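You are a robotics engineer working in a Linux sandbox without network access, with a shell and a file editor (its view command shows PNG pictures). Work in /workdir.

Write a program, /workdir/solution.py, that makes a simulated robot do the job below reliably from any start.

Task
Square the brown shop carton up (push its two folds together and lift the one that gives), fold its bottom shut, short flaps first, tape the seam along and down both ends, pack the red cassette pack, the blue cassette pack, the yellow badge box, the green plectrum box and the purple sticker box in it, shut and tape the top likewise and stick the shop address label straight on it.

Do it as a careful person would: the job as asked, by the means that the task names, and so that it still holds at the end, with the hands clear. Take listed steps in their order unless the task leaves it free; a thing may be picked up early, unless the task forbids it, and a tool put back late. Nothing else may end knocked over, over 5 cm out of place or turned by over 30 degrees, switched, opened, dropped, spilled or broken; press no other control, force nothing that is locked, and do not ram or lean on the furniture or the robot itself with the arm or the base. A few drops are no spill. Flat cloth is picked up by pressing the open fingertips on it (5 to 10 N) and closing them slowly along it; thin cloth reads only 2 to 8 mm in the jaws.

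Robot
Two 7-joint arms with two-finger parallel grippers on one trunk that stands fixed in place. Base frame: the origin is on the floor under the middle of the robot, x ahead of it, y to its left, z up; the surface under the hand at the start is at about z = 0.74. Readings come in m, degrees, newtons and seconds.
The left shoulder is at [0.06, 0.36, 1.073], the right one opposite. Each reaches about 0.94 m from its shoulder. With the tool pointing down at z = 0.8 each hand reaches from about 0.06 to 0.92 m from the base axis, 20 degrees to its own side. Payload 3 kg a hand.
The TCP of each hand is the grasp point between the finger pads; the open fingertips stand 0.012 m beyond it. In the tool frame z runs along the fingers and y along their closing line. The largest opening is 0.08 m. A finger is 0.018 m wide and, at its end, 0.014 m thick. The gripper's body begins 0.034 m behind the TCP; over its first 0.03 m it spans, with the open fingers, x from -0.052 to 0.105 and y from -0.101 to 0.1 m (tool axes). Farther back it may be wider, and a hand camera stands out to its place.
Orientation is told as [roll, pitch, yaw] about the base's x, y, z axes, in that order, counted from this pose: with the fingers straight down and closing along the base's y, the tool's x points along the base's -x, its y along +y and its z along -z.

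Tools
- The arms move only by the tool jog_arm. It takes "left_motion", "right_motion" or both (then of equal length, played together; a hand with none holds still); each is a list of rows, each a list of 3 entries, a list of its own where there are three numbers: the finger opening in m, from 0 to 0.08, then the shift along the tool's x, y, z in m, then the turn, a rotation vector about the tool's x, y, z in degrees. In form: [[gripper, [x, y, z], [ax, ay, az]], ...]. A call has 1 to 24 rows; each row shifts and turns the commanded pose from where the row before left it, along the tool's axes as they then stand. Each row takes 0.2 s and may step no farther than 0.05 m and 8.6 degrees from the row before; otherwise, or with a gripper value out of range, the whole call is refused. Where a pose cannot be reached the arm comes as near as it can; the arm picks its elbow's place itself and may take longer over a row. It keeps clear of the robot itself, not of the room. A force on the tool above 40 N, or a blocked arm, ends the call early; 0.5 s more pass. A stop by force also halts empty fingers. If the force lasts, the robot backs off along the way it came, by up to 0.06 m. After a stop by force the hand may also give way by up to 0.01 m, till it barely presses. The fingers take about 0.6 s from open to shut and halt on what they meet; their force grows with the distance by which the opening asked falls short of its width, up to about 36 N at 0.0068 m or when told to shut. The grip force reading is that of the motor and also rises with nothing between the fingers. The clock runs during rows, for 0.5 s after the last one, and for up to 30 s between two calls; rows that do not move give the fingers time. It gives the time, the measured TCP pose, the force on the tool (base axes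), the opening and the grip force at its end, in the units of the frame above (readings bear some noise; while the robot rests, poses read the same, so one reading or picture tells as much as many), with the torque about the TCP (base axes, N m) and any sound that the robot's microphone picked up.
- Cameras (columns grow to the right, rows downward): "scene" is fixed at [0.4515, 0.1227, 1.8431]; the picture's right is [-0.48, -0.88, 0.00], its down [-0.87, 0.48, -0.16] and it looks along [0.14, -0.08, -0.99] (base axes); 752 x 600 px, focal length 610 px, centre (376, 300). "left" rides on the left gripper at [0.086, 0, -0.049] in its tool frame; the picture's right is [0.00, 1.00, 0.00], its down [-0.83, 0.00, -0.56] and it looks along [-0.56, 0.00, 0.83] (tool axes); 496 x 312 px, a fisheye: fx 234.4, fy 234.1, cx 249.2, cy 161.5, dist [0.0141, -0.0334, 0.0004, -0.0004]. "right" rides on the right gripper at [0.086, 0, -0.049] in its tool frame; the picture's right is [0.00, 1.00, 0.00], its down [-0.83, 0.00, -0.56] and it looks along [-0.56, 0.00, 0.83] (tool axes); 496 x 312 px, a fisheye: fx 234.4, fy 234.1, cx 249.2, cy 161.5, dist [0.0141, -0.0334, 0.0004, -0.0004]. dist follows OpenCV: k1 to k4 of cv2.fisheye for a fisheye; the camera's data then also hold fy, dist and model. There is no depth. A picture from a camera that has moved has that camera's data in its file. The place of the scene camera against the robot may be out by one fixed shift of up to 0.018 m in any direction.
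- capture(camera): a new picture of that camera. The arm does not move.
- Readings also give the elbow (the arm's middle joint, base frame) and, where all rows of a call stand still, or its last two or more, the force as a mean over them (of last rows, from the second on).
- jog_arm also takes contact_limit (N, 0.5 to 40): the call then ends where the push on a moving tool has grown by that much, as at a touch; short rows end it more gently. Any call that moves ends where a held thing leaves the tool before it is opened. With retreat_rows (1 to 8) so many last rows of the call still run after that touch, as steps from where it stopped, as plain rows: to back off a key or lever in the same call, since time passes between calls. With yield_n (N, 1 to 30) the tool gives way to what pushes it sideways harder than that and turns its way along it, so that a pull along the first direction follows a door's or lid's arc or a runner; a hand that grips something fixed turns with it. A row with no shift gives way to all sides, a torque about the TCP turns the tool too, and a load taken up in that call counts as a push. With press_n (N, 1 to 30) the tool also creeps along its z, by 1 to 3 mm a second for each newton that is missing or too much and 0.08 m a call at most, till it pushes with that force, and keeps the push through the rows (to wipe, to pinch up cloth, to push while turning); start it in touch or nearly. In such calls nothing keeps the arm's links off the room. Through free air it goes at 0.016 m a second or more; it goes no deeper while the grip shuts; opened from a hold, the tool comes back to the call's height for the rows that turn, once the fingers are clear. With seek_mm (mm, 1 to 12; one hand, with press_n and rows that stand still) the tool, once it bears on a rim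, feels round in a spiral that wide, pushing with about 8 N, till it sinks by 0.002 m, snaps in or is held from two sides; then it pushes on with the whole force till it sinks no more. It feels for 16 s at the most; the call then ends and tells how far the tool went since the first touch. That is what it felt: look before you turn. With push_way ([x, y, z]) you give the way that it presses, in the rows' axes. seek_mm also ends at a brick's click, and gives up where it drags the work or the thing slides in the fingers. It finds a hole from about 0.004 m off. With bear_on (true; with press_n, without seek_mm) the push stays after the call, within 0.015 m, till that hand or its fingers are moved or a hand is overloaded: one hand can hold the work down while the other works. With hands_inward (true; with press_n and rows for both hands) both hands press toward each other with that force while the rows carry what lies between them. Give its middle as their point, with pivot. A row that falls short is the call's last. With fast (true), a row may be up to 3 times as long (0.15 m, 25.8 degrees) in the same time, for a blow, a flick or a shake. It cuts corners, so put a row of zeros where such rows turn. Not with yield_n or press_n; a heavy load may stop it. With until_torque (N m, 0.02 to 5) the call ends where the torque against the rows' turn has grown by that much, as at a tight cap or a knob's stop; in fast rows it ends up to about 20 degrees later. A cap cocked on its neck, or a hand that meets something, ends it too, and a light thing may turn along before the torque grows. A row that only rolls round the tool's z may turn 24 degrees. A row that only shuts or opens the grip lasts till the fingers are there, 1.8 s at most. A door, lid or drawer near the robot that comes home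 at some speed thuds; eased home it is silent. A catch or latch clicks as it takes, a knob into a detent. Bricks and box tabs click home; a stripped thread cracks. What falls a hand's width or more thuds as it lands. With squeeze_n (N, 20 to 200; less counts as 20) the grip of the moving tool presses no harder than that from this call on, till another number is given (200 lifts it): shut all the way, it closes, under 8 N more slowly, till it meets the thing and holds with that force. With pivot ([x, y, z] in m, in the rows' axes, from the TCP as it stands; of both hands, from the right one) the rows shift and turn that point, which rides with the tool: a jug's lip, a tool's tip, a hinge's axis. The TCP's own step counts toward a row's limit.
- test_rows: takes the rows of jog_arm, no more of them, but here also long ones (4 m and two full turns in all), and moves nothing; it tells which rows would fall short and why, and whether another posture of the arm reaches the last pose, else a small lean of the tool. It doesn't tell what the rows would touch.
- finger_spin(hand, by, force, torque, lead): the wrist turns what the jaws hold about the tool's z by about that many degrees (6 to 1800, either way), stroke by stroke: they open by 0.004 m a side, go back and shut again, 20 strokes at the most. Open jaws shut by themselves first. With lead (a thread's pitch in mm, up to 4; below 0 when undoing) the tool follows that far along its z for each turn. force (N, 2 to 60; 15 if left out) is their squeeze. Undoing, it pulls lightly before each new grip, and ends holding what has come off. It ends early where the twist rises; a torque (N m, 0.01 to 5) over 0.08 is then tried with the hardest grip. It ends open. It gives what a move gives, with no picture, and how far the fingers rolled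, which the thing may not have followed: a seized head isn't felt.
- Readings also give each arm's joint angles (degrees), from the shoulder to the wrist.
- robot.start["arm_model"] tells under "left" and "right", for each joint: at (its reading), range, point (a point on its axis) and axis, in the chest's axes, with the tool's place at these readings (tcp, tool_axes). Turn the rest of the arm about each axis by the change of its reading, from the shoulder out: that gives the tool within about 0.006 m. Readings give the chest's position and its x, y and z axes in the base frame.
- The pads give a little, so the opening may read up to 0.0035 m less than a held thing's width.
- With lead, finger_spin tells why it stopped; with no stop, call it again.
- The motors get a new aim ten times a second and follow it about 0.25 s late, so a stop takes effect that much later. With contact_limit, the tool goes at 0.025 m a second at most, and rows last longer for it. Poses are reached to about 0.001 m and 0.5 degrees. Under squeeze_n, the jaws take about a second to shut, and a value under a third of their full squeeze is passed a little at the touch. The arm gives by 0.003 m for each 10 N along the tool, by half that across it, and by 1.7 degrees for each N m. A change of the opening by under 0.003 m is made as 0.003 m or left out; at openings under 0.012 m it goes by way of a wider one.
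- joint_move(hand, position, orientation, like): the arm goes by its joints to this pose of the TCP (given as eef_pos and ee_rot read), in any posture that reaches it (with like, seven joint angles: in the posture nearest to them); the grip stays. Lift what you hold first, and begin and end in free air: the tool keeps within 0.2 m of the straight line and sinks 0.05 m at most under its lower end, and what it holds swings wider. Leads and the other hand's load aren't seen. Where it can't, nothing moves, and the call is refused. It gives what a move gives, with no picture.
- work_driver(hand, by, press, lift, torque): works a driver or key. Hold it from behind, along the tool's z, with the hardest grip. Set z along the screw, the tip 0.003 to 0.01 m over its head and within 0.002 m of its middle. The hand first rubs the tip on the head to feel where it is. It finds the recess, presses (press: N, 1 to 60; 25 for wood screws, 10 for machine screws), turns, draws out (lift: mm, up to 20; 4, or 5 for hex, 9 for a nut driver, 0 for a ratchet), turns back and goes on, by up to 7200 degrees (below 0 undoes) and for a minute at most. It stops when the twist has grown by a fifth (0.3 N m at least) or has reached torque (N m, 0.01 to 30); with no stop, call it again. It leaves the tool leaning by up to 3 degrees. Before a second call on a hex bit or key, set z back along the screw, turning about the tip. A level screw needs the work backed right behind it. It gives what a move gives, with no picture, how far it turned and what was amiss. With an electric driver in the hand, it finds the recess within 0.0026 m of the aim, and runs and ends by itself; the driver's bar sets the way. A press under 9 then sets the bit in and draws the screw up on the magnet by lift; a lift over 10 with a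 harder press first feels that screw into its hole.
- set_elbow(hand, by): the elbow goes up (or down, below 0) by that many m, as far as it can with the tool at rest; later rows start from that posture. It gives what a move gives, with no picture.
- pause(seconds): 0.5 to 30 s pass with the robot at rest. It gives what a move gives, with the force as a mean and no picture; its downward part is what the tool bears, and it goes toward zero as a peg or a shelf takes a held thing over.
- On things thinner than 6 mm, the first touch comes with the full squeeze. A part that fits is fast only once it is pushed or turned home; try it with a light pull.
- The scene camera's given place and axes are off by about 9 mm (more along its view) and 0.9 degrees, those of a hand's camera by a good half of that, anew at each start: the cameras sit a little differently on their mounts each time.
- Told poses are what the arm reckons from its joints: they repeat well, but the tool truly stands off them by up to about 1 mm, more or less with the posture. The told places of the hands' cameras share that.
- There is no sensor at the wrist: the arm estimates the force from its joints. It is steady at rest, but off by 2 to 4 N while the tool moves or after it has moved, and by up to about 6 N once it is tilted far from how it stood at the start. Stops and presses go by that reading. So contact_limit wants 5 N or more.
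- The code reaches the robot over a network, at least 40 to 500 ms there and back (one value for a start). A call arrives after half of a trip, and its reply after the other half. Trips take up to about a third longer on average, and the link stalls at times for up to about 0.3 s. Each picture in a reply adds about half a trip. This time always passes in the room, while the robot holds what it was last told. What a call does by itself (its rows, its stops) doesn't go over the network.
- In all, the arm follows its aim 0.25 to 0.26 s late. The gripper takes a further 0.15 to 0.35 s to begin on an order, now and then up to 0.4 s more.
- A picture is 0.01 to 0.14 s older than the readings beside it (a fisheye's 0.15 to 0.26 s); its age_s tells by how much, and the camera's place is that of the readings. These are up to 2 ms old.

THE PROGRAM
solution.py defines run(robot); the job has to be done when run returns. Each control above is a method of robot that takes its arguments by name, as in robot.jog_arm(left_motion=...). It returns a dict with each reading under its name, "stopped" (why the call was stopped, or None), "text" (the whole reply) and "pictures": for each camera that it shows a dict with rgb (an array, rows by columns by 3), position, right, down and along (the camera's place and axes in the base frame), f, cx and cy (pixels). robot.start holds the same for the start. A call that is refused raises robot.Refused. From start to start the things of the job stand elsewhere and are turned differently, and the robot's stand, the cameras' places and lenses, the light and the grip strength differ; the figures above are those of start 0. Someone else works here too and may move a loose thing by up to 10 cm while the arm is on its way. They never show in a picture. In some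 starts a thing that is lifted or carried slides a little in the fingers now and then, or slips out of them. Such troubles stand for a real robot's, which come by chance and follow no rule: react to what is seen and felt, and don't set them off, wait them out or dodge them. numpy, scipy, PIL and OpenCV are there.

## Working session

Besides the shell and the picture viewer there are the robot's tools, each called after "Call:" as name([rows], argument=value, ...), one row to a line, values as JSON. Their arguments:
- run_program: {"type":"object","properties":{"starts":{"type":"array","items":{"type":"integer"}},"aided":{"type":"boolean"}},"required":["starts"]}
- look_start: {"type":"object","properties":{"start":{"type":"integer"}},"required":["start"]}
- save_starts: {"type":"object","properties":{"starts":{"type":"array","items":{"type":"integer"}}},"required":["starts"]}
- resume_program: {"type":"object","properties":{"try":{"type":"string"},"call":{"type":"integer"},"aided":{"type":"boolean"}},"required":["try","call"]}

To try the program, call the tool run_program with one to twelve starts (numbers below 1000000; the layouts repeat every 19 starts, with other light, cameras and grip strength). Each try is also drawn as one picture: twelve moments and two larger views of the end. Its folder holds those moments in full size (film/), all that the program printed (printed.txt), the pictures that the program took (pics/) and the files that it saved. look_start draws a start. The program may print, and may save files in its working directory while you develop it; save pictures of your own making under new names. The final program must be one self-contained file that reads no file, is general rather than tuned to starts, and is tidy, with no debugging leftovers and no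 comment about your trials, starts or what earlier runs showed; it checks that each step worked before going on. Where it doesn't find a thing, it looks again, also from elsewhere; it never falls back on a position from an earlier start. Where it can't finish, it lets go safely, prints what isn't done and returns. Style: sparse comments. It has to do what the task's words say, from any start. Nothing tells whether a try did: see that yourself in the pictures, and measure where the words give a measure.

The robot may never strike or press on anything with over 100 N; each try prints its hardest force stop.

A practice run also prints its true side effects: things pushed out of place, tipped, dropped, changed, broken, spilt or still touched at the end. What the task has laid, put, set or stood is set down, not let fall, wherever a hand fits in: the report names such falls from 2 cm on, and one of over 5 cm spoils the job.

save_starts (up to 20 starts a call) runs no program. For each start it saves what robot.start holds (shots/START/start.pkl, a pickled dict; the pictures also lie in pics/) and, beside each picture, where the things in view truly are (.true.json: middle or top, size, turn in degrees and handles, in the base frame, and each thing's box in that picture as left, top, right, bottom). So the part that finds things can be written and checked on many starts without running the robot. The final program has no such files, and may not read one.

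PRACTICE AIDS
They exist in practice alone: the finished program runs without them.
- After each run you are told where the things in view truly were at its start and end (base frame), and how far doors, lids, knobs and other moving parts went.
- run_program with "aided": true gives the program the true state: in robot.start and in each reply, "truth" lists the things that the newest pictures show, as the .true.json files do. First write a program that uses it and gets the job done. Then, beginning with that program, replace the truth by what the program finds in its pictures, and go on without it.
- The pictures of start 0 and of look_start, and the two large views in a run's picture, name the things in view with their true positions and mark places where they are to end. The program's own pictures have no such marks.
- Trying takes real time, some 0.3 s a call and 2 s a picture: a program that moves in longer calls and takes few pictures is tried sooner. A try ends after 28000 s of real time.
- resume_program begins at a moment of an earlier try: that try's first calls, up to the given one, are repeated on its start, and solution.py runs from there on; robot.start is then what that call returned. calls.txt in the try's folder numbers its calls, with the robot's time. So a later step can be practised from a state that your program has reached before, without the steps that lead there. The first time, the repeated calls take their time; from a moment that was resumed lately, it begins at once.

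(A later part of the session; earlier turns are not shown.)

```bash
cd /workdir; ls; wc -l src/*.py; cat cfg.py
```

```text
__pycache__
bot.py
build.py
cfg.py
cmap.py
dbg.py
dbg2.py
dbg3.py
dev.py
dpic.py
dr.sh
dry.py
e1.py
e2.py
e3.py
ed.py
ex.py
fit2.py
fitself.py
gt.py
kin.py
lab.py
last.sh
lay.py
layouts.pkl
layouts2.pkl
lib.py
logs.sh
mklay.py
mont.py
orth.py
pics
pmap.py
runs
selfS.pkl
selfcol.pkl
shots
solution.py
src
start0
states
t1.py
t2.py
t3.py
t4.py
t5.py
teval.py
tsee.py
v
x_job.py
x_probe.py
x_survey.py
   167 src/a_geo.py
   151 src/b_things.py
   378 src/c_see.py
   315 src/d_arm.py
   194 src/e_world.py
   169 src/f_poses.py
   216 src/g_items.py
   279 src/h_carton.py
   161 src/i_flaps.py
   184 src/j_gun.py
   130 src/k_tape.py
   174 src/l_label.py
    57 src/m_job.py
  2575 total
def safe(f,j):
    try: f()
    except Exception as e:
        say(f'  !! n{SPY.n} {e!r}'[:200],'>'.join(f'{t.name}:{t.lineno}' for t in traceback.extract_tb(e.__traceback__)[1:]))
        if isinstance(e,Setback):
            try: j.recover()
            except Setback as e: say('  !! recover',e)
        return False
    return True
def h14(j):
    j.home(*HANDS); g=j.gun
    def a():
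        j.gun=Gun(GUN_HANDLE,np.r_[g.part(GUN_HANDLE)[0,0,:2],g.pose[2]],(0,0,0.029)); j.turn_gun_over()
    def b():
        j.take_gun(); p,R,_=gun_pose(j.carton,j.gun_grasp,0.19,0.02,8); j.travel('right',(p,R),'gun'); j.rig.move('right',gun_pose(j.carton,j.gun_grasp,0.22,0.02,-5)); j.rig.shift('right',vec(.05,-.05,0)); j.rig.fingers('right',0.08); j.rig.pause(1); j.recover()
    for f in (lambda:(j.take_gun(),j.lay_gun()),a,j.locate_gun,j.stow_gun,b,j.stow_gun): say(' test',f.__name__,SPY.n); safe(f,j)
CFG.update(stop=14,tries=1,hook={14:h14},extra=lambda:'w%.1f '%(JOB.rig.width('right')*1e3)+gt(0,0))
```

```bash
cd /workdir; cat src/m_job.py; cat x_job.py; cat build.py
```

```text
from l_label import *
# ---------------------------------------------------------------- the job


class Job(Labeller):
    def steps(self):
        return [
            ("find the things", self.survey),
            ("make room for the carton", lambda: (self.plan(), self.move_gun_aside(), self.drag())),
            ("square the carton up", self.square),
            ("turn it bottom up", lambda: self.turn_to(UPTURNED)),
            ("fold its bottom shut", self.fold_end),
            ("tape its bottom", self.seal),
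            ("turn it upright", lambda: self.turn_to(UPRIGHT)),
            ("spread its top flaps", self.spread_flaps),
            *((f"pack the {name}", lambda colour=colour: self.pack(colour)) for colour, (name, _) in ITEMS.items()),
            ("fold its top shut", self.fold_end),
            ("tape its top", self.seal),
            ("stick the label on", self.stick_label),
            ("clear the hands", lambda: self.home(*HANDS)),
        ]

    def recover(self):
        """Puts down what the hands hold, takes them into free air and looks at the carton anew."""
        if self.label_grasp:
            return self.withdraw(OTHER[self.label_grasp.hand])
        self.drop_task()
        for hand in HANDS:
            self.withdraw(hand)
        if self.gun_grasp:
            self.put_gun_away()
        if self.carton and self.carton.roll % 2 == 0:
            self.see_flaps(self.carton.flaps)

    def attempt(self, name, step):
        for _ in range(5):
            try:
                step()
                return True
            except Setback as setback:
                print(f"{name}: {setback}")
            try:
                self.recover()
            except Setback as setback:
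                print(f"{name}, while recovering: {setback}")
        return False


def run(robot):
    job = Job(robot)
    steps = job.steps()
    while steps and job.attempt(*steps[0]):
        steps.pop(0)
    if steps:
        print("Not done: " + "; ".join(name for name, _ in steps) + ".")
    else:
        print("The carton is packed, taped and labelled.")
# dev runner: staged, with resumable states
CFG=dict(stop=99,tries=1)
exec(open('/workdir/cfg.py').read())
import types
_m=sys.modules['sol']=types.ModuleType('sol')
for _c in (Rig,Arm,Lens,Thing,Gun,Carton,Grasp,LabelGrasp): _c.__module__='sol'; setattr(_m,_c.__name__,_c)
_U=pickle.Unpickler
def key(r): return '/workdir/states/%.2f_%.4f_%.4f.pkl'%(r['time'],r['left_eef_pos'][0],r['right_eef_pos'][1])
def nearest(r):
    import glob
    val=lambda f:np.array([float(x) for x in os.path.basename(f)[:-4].split('_')]); me=val(key(r))
    return min(glob.glob('/workdir/states/*.pkl'),key=lambda f:norm((val(f)-me)/(1,.001,.001))-os.path.getmtime(f)*1e-5)
def ctruth():
    T=SPY.T; o=''
    if 'carton' in T: t=T['carton']; o+=f"true {np.array(t['centre'])} yaw {t.get('yaw')}"+('' if 'carton' in SPY.seen else '?')
    f=lambda n:f"{T[n].get('now',-99):.0f}"+('' if n in SPY.seen else '?') if n in T else '-'
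    return o+' w '+f('left wall')+' b '+' '.join(f(k+' bottom flap') for k in('left','right','back','front'))+' t '+' '.join(f(k+' top flap') for k in('left','right','back','front'))
_fit=World.fit_carton
def _fit2(self,*a):
    try: m=_fit(self,*a)
    except Setback: say(f'  fit FAILED n{SPY.n}',ctruth()); raise
    c=self.carton; e=''
    if {'left wall','right wall'}<=set(SPY.T):
        d=(tv('left wall')+tv('right wall'))/2-c.centre; e=f"err {d@c.u*1e3:.0f},{d@c.v*1e3:.0f},{d[2]*1e3:.0f},{wrap(bearing(tv('right wall')-tv('left wall'))-c.pose[2]):.1f}"+('' if {'left wall','right wall'}<=SPY.seen else '?')
    say(f"  fit n{SPY.n} m{m:.2f} r{c.roll} {c.pose[0]:.3f} {c.pose[1]:.3f} {c.pose[2]:.1f} w{c.pose[3]:.0f}",*c.pose[4:].round().astype(int),'|',e,ctruth().split(' w ')[1]); return m
World.fit_carton=_fit2
def _trace(cls,name,show=None):
    f=getattr(cls,name)
    def g(self,*a,**k):
        r=f(self,*a,**k); say(f'  {name}{[x for x in a if isinstance(x,(str,int,float))] or ""} n{SPY.n}',show(self,r,*a) if show else ''); return r
    setattr(cls,name,g)
_trace(Folder,'plan',lambda j,r:f'{j.place} slide {j.slide} edge {j.edge:.3f} wall {j.rig.wall:.2f}')
_trace(Handler,'pick',lambda j,r,c:f"{r.hand} {r.side} {r.roll} {r.pitch} {r.offset} w{j.rig.width(r.hand):.4f}")
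_trace(Handler,'refind',lambda j,r,c,*a:err(r,ITEMS[c][0])+f' {r.pose}')
for _n in('open_up','bend_corners','true_up','flip'): _trace(Folder,_n)
for _n in('fold_flaps','bend_flaps','pack'): _trace(Packer,_n)
gt=lambda j,r:str({k:v for k,v in SPY.T.get('red tape gun',{}).items() if k in('centre','yaw','tilt')})+('' if 'red tape gun' in SPY.seen else '?')
for _n in('take_gun','lay_gun','tip_gun','turn_gun_over'): _trace(GunHandler,_n,gt)
_trace(GunHandler,'inspect_gun',lambda j,r:f'{j.gun.pose} {j.gun.fall} '+gt(j,r))
_trace(Taper,'pinch_seam')
_trace(Folder,'feel_table',lambda j,r,*a:{h:round(float(v),4) for h,v in r.items()})
_trace(Taper,'bear_on',lambda j,r,*a:f"{r:.4f} F{j.rig.force('right')-a[2]} {j.rig.sounds[-3:]}")
_trace(Taper,'run_tape',lambda j,r:f"{j.rig.sounds}")
_trace(Taper,'taped',lambda j,r,*a:r)
_trace(Labeller,'plan_label',lambda j,r:f"{r[0]} {r[1].hand} {r[1].side} {r[1].joints.round()}")
lt=lambda j,r,*a:str({k:v for k,v in SPY.T.get('shop address label',{}).items() if k in('centre','yaw','tilt','foot_top_z')})+('' if 'shop address label' in SPY.seen else '?')
for _n in('take_label','lay_label','check_label'): _trace(Labeller,_n,lt)
_trace(World,'find_label',lambda j,r,*a:err(r,'shop address label',180,dy=90))
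_trace(World,'find_gun',lambda j,r,*a:err(r,'red tape gun',360,vec(-.036,-.009,0)))
_dr=misplaced
def misplaced(v,b,c):
    r=_dr(v,b,c)
    if r: say(f'  misplaced n{SPY.n} {c}',Cover([v],b,c,0.04).counts(b))
    return r
_as=Rig.astray
def _as2(s,h):
    r=_as(s,h)
    if r and not SPY.last.get('stopped'): say(f'  astray n{SPY.n} {h} d{(s.pose(h)[0]-s.told[h][0])*1e3} rot{norm(rotvec(s.pose(h)[1].T@s.told[h][1])):.1f} F{s.force(h)} q{s.joints(h).round()}',[l[60:330] for l in SPY.last['text'].splitlines() if 'short' in l or 'reach' in l])
    return r and not CFG.get('lenient')
Rig.astray=_as2
_call=Rig.call
def _call2(s,c,**k):
    r=_call(s,c,**k)
    if c in('jog_arm','joint_move'):
        sh={h:s.shape(h) for h in HANDS}; g=gap(*sh.values()); ym=corners(sh['left'])[:,1].max(); hs=[h for h in HANDS if h+'_motion' in k or k.get('hand')==h]
        if g<0.0 or ym>s.wall-0.015 or (r['stopped'] and 'contact_limit' not in k) or CFG.get('verbose',(0,0))[0]<=SPY.n<CFG.get('verbose',(0,0))[1]:
            say(f'   .{SPY.n} gap{g*1e3:.0f} y{ym:.2f}',*[f"{h[0].upper()} {' '.join('%.0f'%x for x in s.pose(h)[0]*1e3)} F{','.join('%.0f'%x for x in s.force(h))}"+(f" q{','.join('%.0f'%x for x in s.joints(h))}" if CFG.get('q',1) else '') for h in hs],CFG.get('extra',lambda:'')())
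    return r
Rig.call=_call2
def run(robot):
    global SPY,JOB
    SPY=Spy(robot); first=0
    if robot.start['time']>0:
        d=_U(open(CFG.get('state') or nearest(robot.start),'rb')).load(); job=Job.__new__(Job); job.__dict__.update(dict(gun_home=None,gun_rest=None,label_grasp=None,label_laid=False,**CFG.get('defaults',{}))); job.__dict__.update(d['job']); job.rig.wall=getattr(job.rig,'wall',0) or job.wall; job.rig.__dict__.setdefault('load',{h:NOTHING for h in HANDS}); job.__dict__.setdefault('carried',None); job.rig.robot=SPY; SPY.T={**d['T'],**SPY.T}; SPY.n=d['n']; first=d['step']
    else: job=Job(SPY)
    JOB=job
    for a in('gun','gun_home','gun_rest'):
        g=getattr(job,a)
        if g and not isinstance(g,Gun): setattr(job,a,Gun(g.shape,g.pose))
    for i,(name,step) in enumerate(job.steps()):
        if i<first: continue
        if i>CFG['stop']: break
        if i>first:
            job.rig.pause(0.5); job.rig.robot=None; os.makedirs('/workdir/states',exist_ok=True)
            for f in(key(SPY.last),f's{i}.pkl'): pickle.dump(dict(job=job.__dict__,n=SPY.n,T=SPY.T,step=i),open(f,'wb'))
            job.rig.robot=SPY
        say(f'[{i}] {name} n{SPY.n} t{SPY.t:.0f} cpu{_time.process_time():.0f}')
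        for k in range(CFG['tries']):
            try: CFG.get('hook',{}).get(i,lambda j:step())(job); break
            except Exception as e:
                tb=traceback.extract_tb(e.__traceback__); say(f'  !! n{SPY.n} {e!r}'[:200],'>'.join(f'{t.name}:{t.lineno}' for t in tb[2:]))
                if not isinstance(e,Setback) or k==CFG['tries']-1: return
            try: job.recover()
            except Setback as e: say(f'  !! recover n{SPY.n} {e!r}'[:200],'>'.join(f'{t.name}:{t.lineno}' for t in traceback.extract_tb(e.__traceback__)[1:]))
    say(f'end n{SPY.n} t{SPY.t:.0f}')
"""python3 build.py            -> final solution.py
   python3 build.py dev FILE   -> solution.py = all sources + dev.py + FILE"""
import sys,glob,re
src=''
for f in sorted(glob.glob('/workdir/src/[a-z]_*.py')):
    src+=re.sub(r'^from [a-z]_\w+ import \*\n','\n\n',open(f).read())
if len(sys.argv)>1:
    src+='\n'+open('/workdir/dev.py').read()+'\n'+(open(sys.argv[2]).read() if len(sys.argv)>2 else '')
compile(src,'solution.py','exec'); open('/workdir/solution.py','w').write(src); print(src.count('\n'),'lines')
```

```bash
cd /workdir; cat src/a_geo.py src/b_things.py
```

```text
"""Squares, shuts, tapes, packs and labels the shop carton with two arms and their hand cameras."""
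import itertools
import re
from dataclasses import dataclass, field, replace

import cv2
import numpy as np
from scipy.spatial.transform import Rotation

X, Y, Z = np.eye(3)
HANDS = ("left", "right")
SIDE = {"left": -1, "right": 1}
OTHER = {"left": "right", "right": "left"}
TABLE = 0.74
DOWN = np.diag([-1.0, 1.0, -1.0])


class Setback(Exception):
    """A step did not go as planned."""


class Refusal(Setback):
    """The robot would not make a move."""


# ---------------------------------------------------------------- geometry


def vec(*values):
    return np.array(values, float)


def norm(v):
    return float(np.linalg.norm(v))


def unit(v):
    return np.asarray(v, float) / norm(v)


def cos(deg):
    return np.cos(np.radians(deg))


def sin(deg):
    return np.sin(np.radians(deg))


def wrap(deg, period=360):
    return (deg + period / 2) % period - period / 2


def heading(deg):
    return vec(cos(deg), sin(deg), 0)


def bearing(v):
    return float(np.degrees(np.arctan2(v[1], v[0])))


def cross(a, b):
    return vec(a[1] * b[2] - a[2] * b[1], a[2] * b[0] - a[0] * b[2], a[0] * b[1] - a[1] * b[0])


def turn(axis, deg):
    x, y, z = unit(axis)
    k = np.array([[0, -z, y], [z, 0, -x], [-y, x, 0]])
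    return np.eye(3) + sin(deg) * k + (1 - cos(deg)) * k @ k


def rotvec(R):
    return Rotation.from_matrix(R).as_rotvec(degrees=True)


def spun(v):
    return Rotation.from_rotvec(v, degrees=True).as_matrix()


def tool(roll, pitch, yaw):
    return Rotation.from_euler("xyz", [roll, pitch, yaw], degrees=True).as_matrix() @ DOWN


def aim(fingers, camera):
    """Tool axes with z along `fingers` and the hand camera on the side of `camera`."""
    z = unit(fingers)
    y = unit(cross(z, camera))
    return np.column_stack([cross(y, z), y, z])


def at_height(p, z):
    return vec(p[0], p[1], z)


# Every shape is an array of boxes; a box is its centre and its three half axes.
CORNERS = np.array([(1, *s) for s in itertools.product((-1, 1), repeat=3)], float)
NOTHING = np.zeros((0, 4, 3))


def block(xs, ys, zs):
    spans = np.array([xs, ys, zs], float)
    return np.vstack([spans.mean(1), np.diag(np.abs(spans[:, 1] - spans[:, 0]) / 2)])[None]


def disc(x, y, radius, zs, n=8):
    long, wide = radius * cos(90 / n) ** 0.33, radius * sin(90 / n)
    bar = block((-long, long), (-wide, wide), zs)
    return np.concatenate([placed(bar, vec(x, y, 0), turn(Z, 180 * i / n)) for i in range(n)])


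def placed(boxes, p, R):
    out = boxes @ R.T
    out[:, 0] += p
    return out


def corners(boxes):
    return (CORNERS @ boxes).reshape(-1, 3)


def grown(boxes, by):
    out = boxes.copy()
    out[:, 1:] *= 1 + by / np.linalg.norm(boxes[:, 1:], axis=2, keepdims=True)
    return out


def struck(origin, rays, boxes):
    """Which rays meet any of the boxes."""
    inverse = (boxes[:, 1:] / (boxes[:, 1:] ** 2).sum(2, keepdims=True)).astype(np.float32)
    start = inverse @ (origin - boxes[:, 0]).astype(np.float32)[..., None]
    slow = 1 / (inverse @ rays.T.astype(np.float32) + 1e-9)
    middle, half = -start * slow, np.abs(slow)
    enter, leave = (middle - half).max(1), (middle + half).min(1)
    return ((enter < leave) & (leave > 0)).any(0)


def gap(a, b):
    """The room between two shapes, by separating axes; below 0 where they overlap."""
    if not len(a) or not len(b):
        return np.inf
    a, b = np.repeat(a, len(b), 0), np.tile(b, (len(a), 1, 1))
    mixed = np.cross(a[:, 1:, None], b[:, None, 1:]).reshape(-1, 9, 3)
    axes = np.concatenate([a[:, 1:], b[:, 1:], mixed], 1)
    axes = axes + 1e-12
    axes /= np.linalg.norm(axes, axis=2, keepdims=True)
    apart = np.abs(axes @ (a[:, 0] - b[:, 0])[..., None])[..., 0]
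    spans = np.concatenate([a[:, 1:], b[:, 1:]], 1).transpose(0, 2, 1)
    return float((apart - np.abs(axes @ spans).sum(2)).max(1).min())


def hand_shape(p, R, opening):
    w = opening / 2
    parts = [
        block((-0.02, 0.02), (-0.103, 0.103), (-0.11, -0.034)),
        block((-0.052, -0.02), (-0.016, 0.016), (-0.08, -0.045)),
        block((0.02, 0.105), (-0.017, 0.017), (-0.09, -0.053)),
        block((-0.044, 0.044), (-0.044, 0.044), (-0.22, -0.11)),
    ]
    for s in (-1, 1):
        parts.append(block((-0.009, 0.009), (s * w, s * (w + 0.0145)), (-0.008, 0.012)))
        parts.append(block((-0.011, 0.011), (s * w, s * (w + 0.026)), (-0.034, -0.008)))
    return placed(np.concatenate(parts), p, R)


def limb(a, b, radius, across):
    axes = aim(b - a, across)
    half = norm(b - a) / 2
    return placed(block((-radius, radius), (-radius, radius), (-half, half)), (a + b) / 2, axes)
from a_geo import *
# ---------------------------------------------------------------- the things of the job

ITEMS = {
    "red": ("red cassette pack", (0.109, 0.051, 0.070)),
    "blue": ("blue cassette pack", (0.109, 0.051, 0.070)),
    "yellow": ("yellow badge box", (0.070, 0.046, 0.034)),
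    "green": ("green plectrum box", (0.056, 0.040, 0.026)),
    "purple": ("purple sticker box", (0.060, 0.044, 0.030)),
}
CARD = 0.003
FLAP = 0.081
UPRIGHT, LYING, UPTURNED = 0, 1, 2
# The tape gun lies on its plate: x runs from the handle to the roller, the origin is under the roll.
GUN_HANDLE = block((-0.1895, -0.058), (-0.037, -0.015), (0.012, 0.046))
GUN_RED = np.concatenate([GUN_HANDLE, disc(0, 0, 0.0355, (0.0527, 0.0547))])
GUN_BODY = np.concatenate([block((-0.19, -0.056), (-0.039, -0.013), (0, 0.047)),
                           block((-0.056, 0.056), (-0.056, 0.056), (0, 0.058)),
                           block((0.044, 0.118), (-0.072, -0.024), (0, 0.058))])
# How else it can come to rest: its roll about the handle, the rise of its nose, the height of the handle's middle.
GUN_FALLS = ((180, 5, 0.022), (-90, 21.3, 0.034), (90, 6.7, 0.019))
GUN_GRIP = vec(-0.07, -0.026, 0.029)
GUN_ROLLER = vec(0.1055, -0.0595, 0.026)
# The label sticks out of its feeder toward -x.
LABEL = block((-0.057, 0.057), (-0.038, 0.038), (0.0747, 0.0753))
FEEDER = block((-0.033, 0.085), (-0.06, 0.06), (0, 0.075))


@dataclass
class Thing:
    """A rigid thing on the table; its pose is x, y and yaw."""
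    shape: np.ndarray
    pose: np.ndarray

    @property
    def foot(self):
        return at_height(self.pose, TABLE)

    @property
    def size(self):
        return 2 * np.diag(self.shape[0, 1:])

    def boxes(self, pose=None):
        pose = self.pose if pose is None else pose
        return placed(self.shape, at_height(pose, TABLE), turn(Z, pose[2]))


@dataclass
class Gun(Thing):
    """The tape gun; once it has fallen, its pose is that of the handle's middle."""
    fall: tuple = None

    def part(self, boxes):
        """Takes boxes from the gun's own axes to where they are."""
        return placed(fallen(boxes, self.fall), self.foot, turn(Z, self.pose[2]))

    @property
    def body(self):
        return self.part(GUN_BODY)


def fallen(boxes, fall):
    if not fall:
        return boxes
    R = turn(Y, -fall[1]) @ turn(X, fall[0])
    return placed(boxes, fall[2] * Z - R @ GUN_HANDLE[0, 0], R)


def gun_marks():
    """Spots on the gun by colour, each as its place and its outward direction."""
    def ring(radius, z, angles, out=None):
        return [(radius * heading(a) + z * Z, heading(a) if out is None else out) for a in angles]

    tape = ring(0.047, 0.053, range(0, 360, 30), Z) + ring(0.047, 0.003, range(60, 121, 15), -Z)
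    tape += ring(0.055, 0.03, range(-135, 150, 15))
    tape += [(GUN_ROLLER + 0.012 * out + z * Z, out) for out in (X, -Y) for z in (-0.015, 0, 0.015)]
    plate = [(vec(x, y, 0), -Z) for x in (-0.05, -0.025, 0, 0.025) for y in (-0.02, 0)]
    return {"gun": np.array(ring(0.022, 0.055, range(0, 360, 30), Z)), "tape": np.array(tape), "table": np.array(plate)}


def brick(size):
    return block((-size[0] / 2, size[0] / 2), (-size[1] / 2, size[1] / 2), (0, size[2]))


@dataclass
class Carton:
    """Its pose is x, y, yaw, the angle of its corners, and how far each flap is folded in.

    Flaps count left, right, back, front, first at the bottom and then at the top; `roll` counts
    quarter turns away from upright.
    """
    pose: np.ndarray
    roll: int = LYING
    sealed: bool = False

    @property
    def u(self):
        return heading(self.pose[2])

    @property
    def v(self):
        return heading(self.pose[2] + 90)

    @property
    def centre(self):
        return self.middle(self.pose)

    @property
    def flaps(self):
        """The angles of the flaps at the end that is up; writing to them changes the carton."""
        return self.pose[4:8] if self.roll == UPTURNED else self.pose[8:12]

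    def moved(self, x, y, yaw):
        return replace(self, pose=np.r_[x, y, yaw, self.pose[3:]])

    def opened(self, angle, slide=0.0):
        """The lying carton with its corners at another angle; the wall on the table slides to the right."""
        shift = (slide + 0.08 * (cos(angle) - cos(self.pose[3]))) * self.u[:2]
        return replace(self, pose=np.r_[self.pose[:2] + shift, self.pose[2], angle, self.pose[4:]])

    def middle(self, pose):
        standing = 0.05 if self.sealed and self.roll == UPRIGHT else 0.128
        return at_height(pose, TABLE + (CARD + 0.08 * sin(pose[3]) if self.roll % 2 else standing))

    def boxes(self, pose=None):
        pose = self.pose if pose is None else pose
        side = vec(cos(pose[3]), -sin(pose[3]), 0)
        ends = vec(-sin(pose[3]), -cos(pose[3]), 0)
        middles = np.array([-0.11 * X, 0.11 * X, 0.08 * side, -0.08 * side])
        along = np.array([0.08 * side, 0.08 * side, 0.11 * X, 0.11 * X])
        out = np.array([ends, -ends, -Y, Y])
        hinge = vec(0.044, 0.044, 0.048, 0.048)[:, None] * Z
        narrow = vec(0.962, 0.962, 0.973, 0.973)[:, None]
        half = CARD / 2
        parts = [np.stack([middles + half * out, along, hinge, half * out], 1)]
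        for end, angles in ((-1, pose[4:8, None]), (1, pose[8:12, None])):
            rise = end * cos(angles) * Z - sin(angles) * out
            face = end * sin(angles) * Z + cos(angles) * out
            centres = middles + end * hinge + FLAP / 2 * rise + half * face
            parts.append(np.stack([centres, narrow * along, FLAP / 2 * rise, half * face], 1))
        axes = turn(Z, pose[2]) @ turn(X, -90 * self.roll)
        return placed(np.concatenate(parts), self.middle(pose), axes)


def flat_carton(x, y, yaw):
    return Carton(np.r_[x, y, yaw, 2.0, np.zeros(8)])


def open_carton(place):
    """Upright on its taped bottom, with the top flaps spread."""
    return Carton(np.r_[place, 90, [90] * 4, -66, -66, -57, -57], UPRIGHT, True)
```

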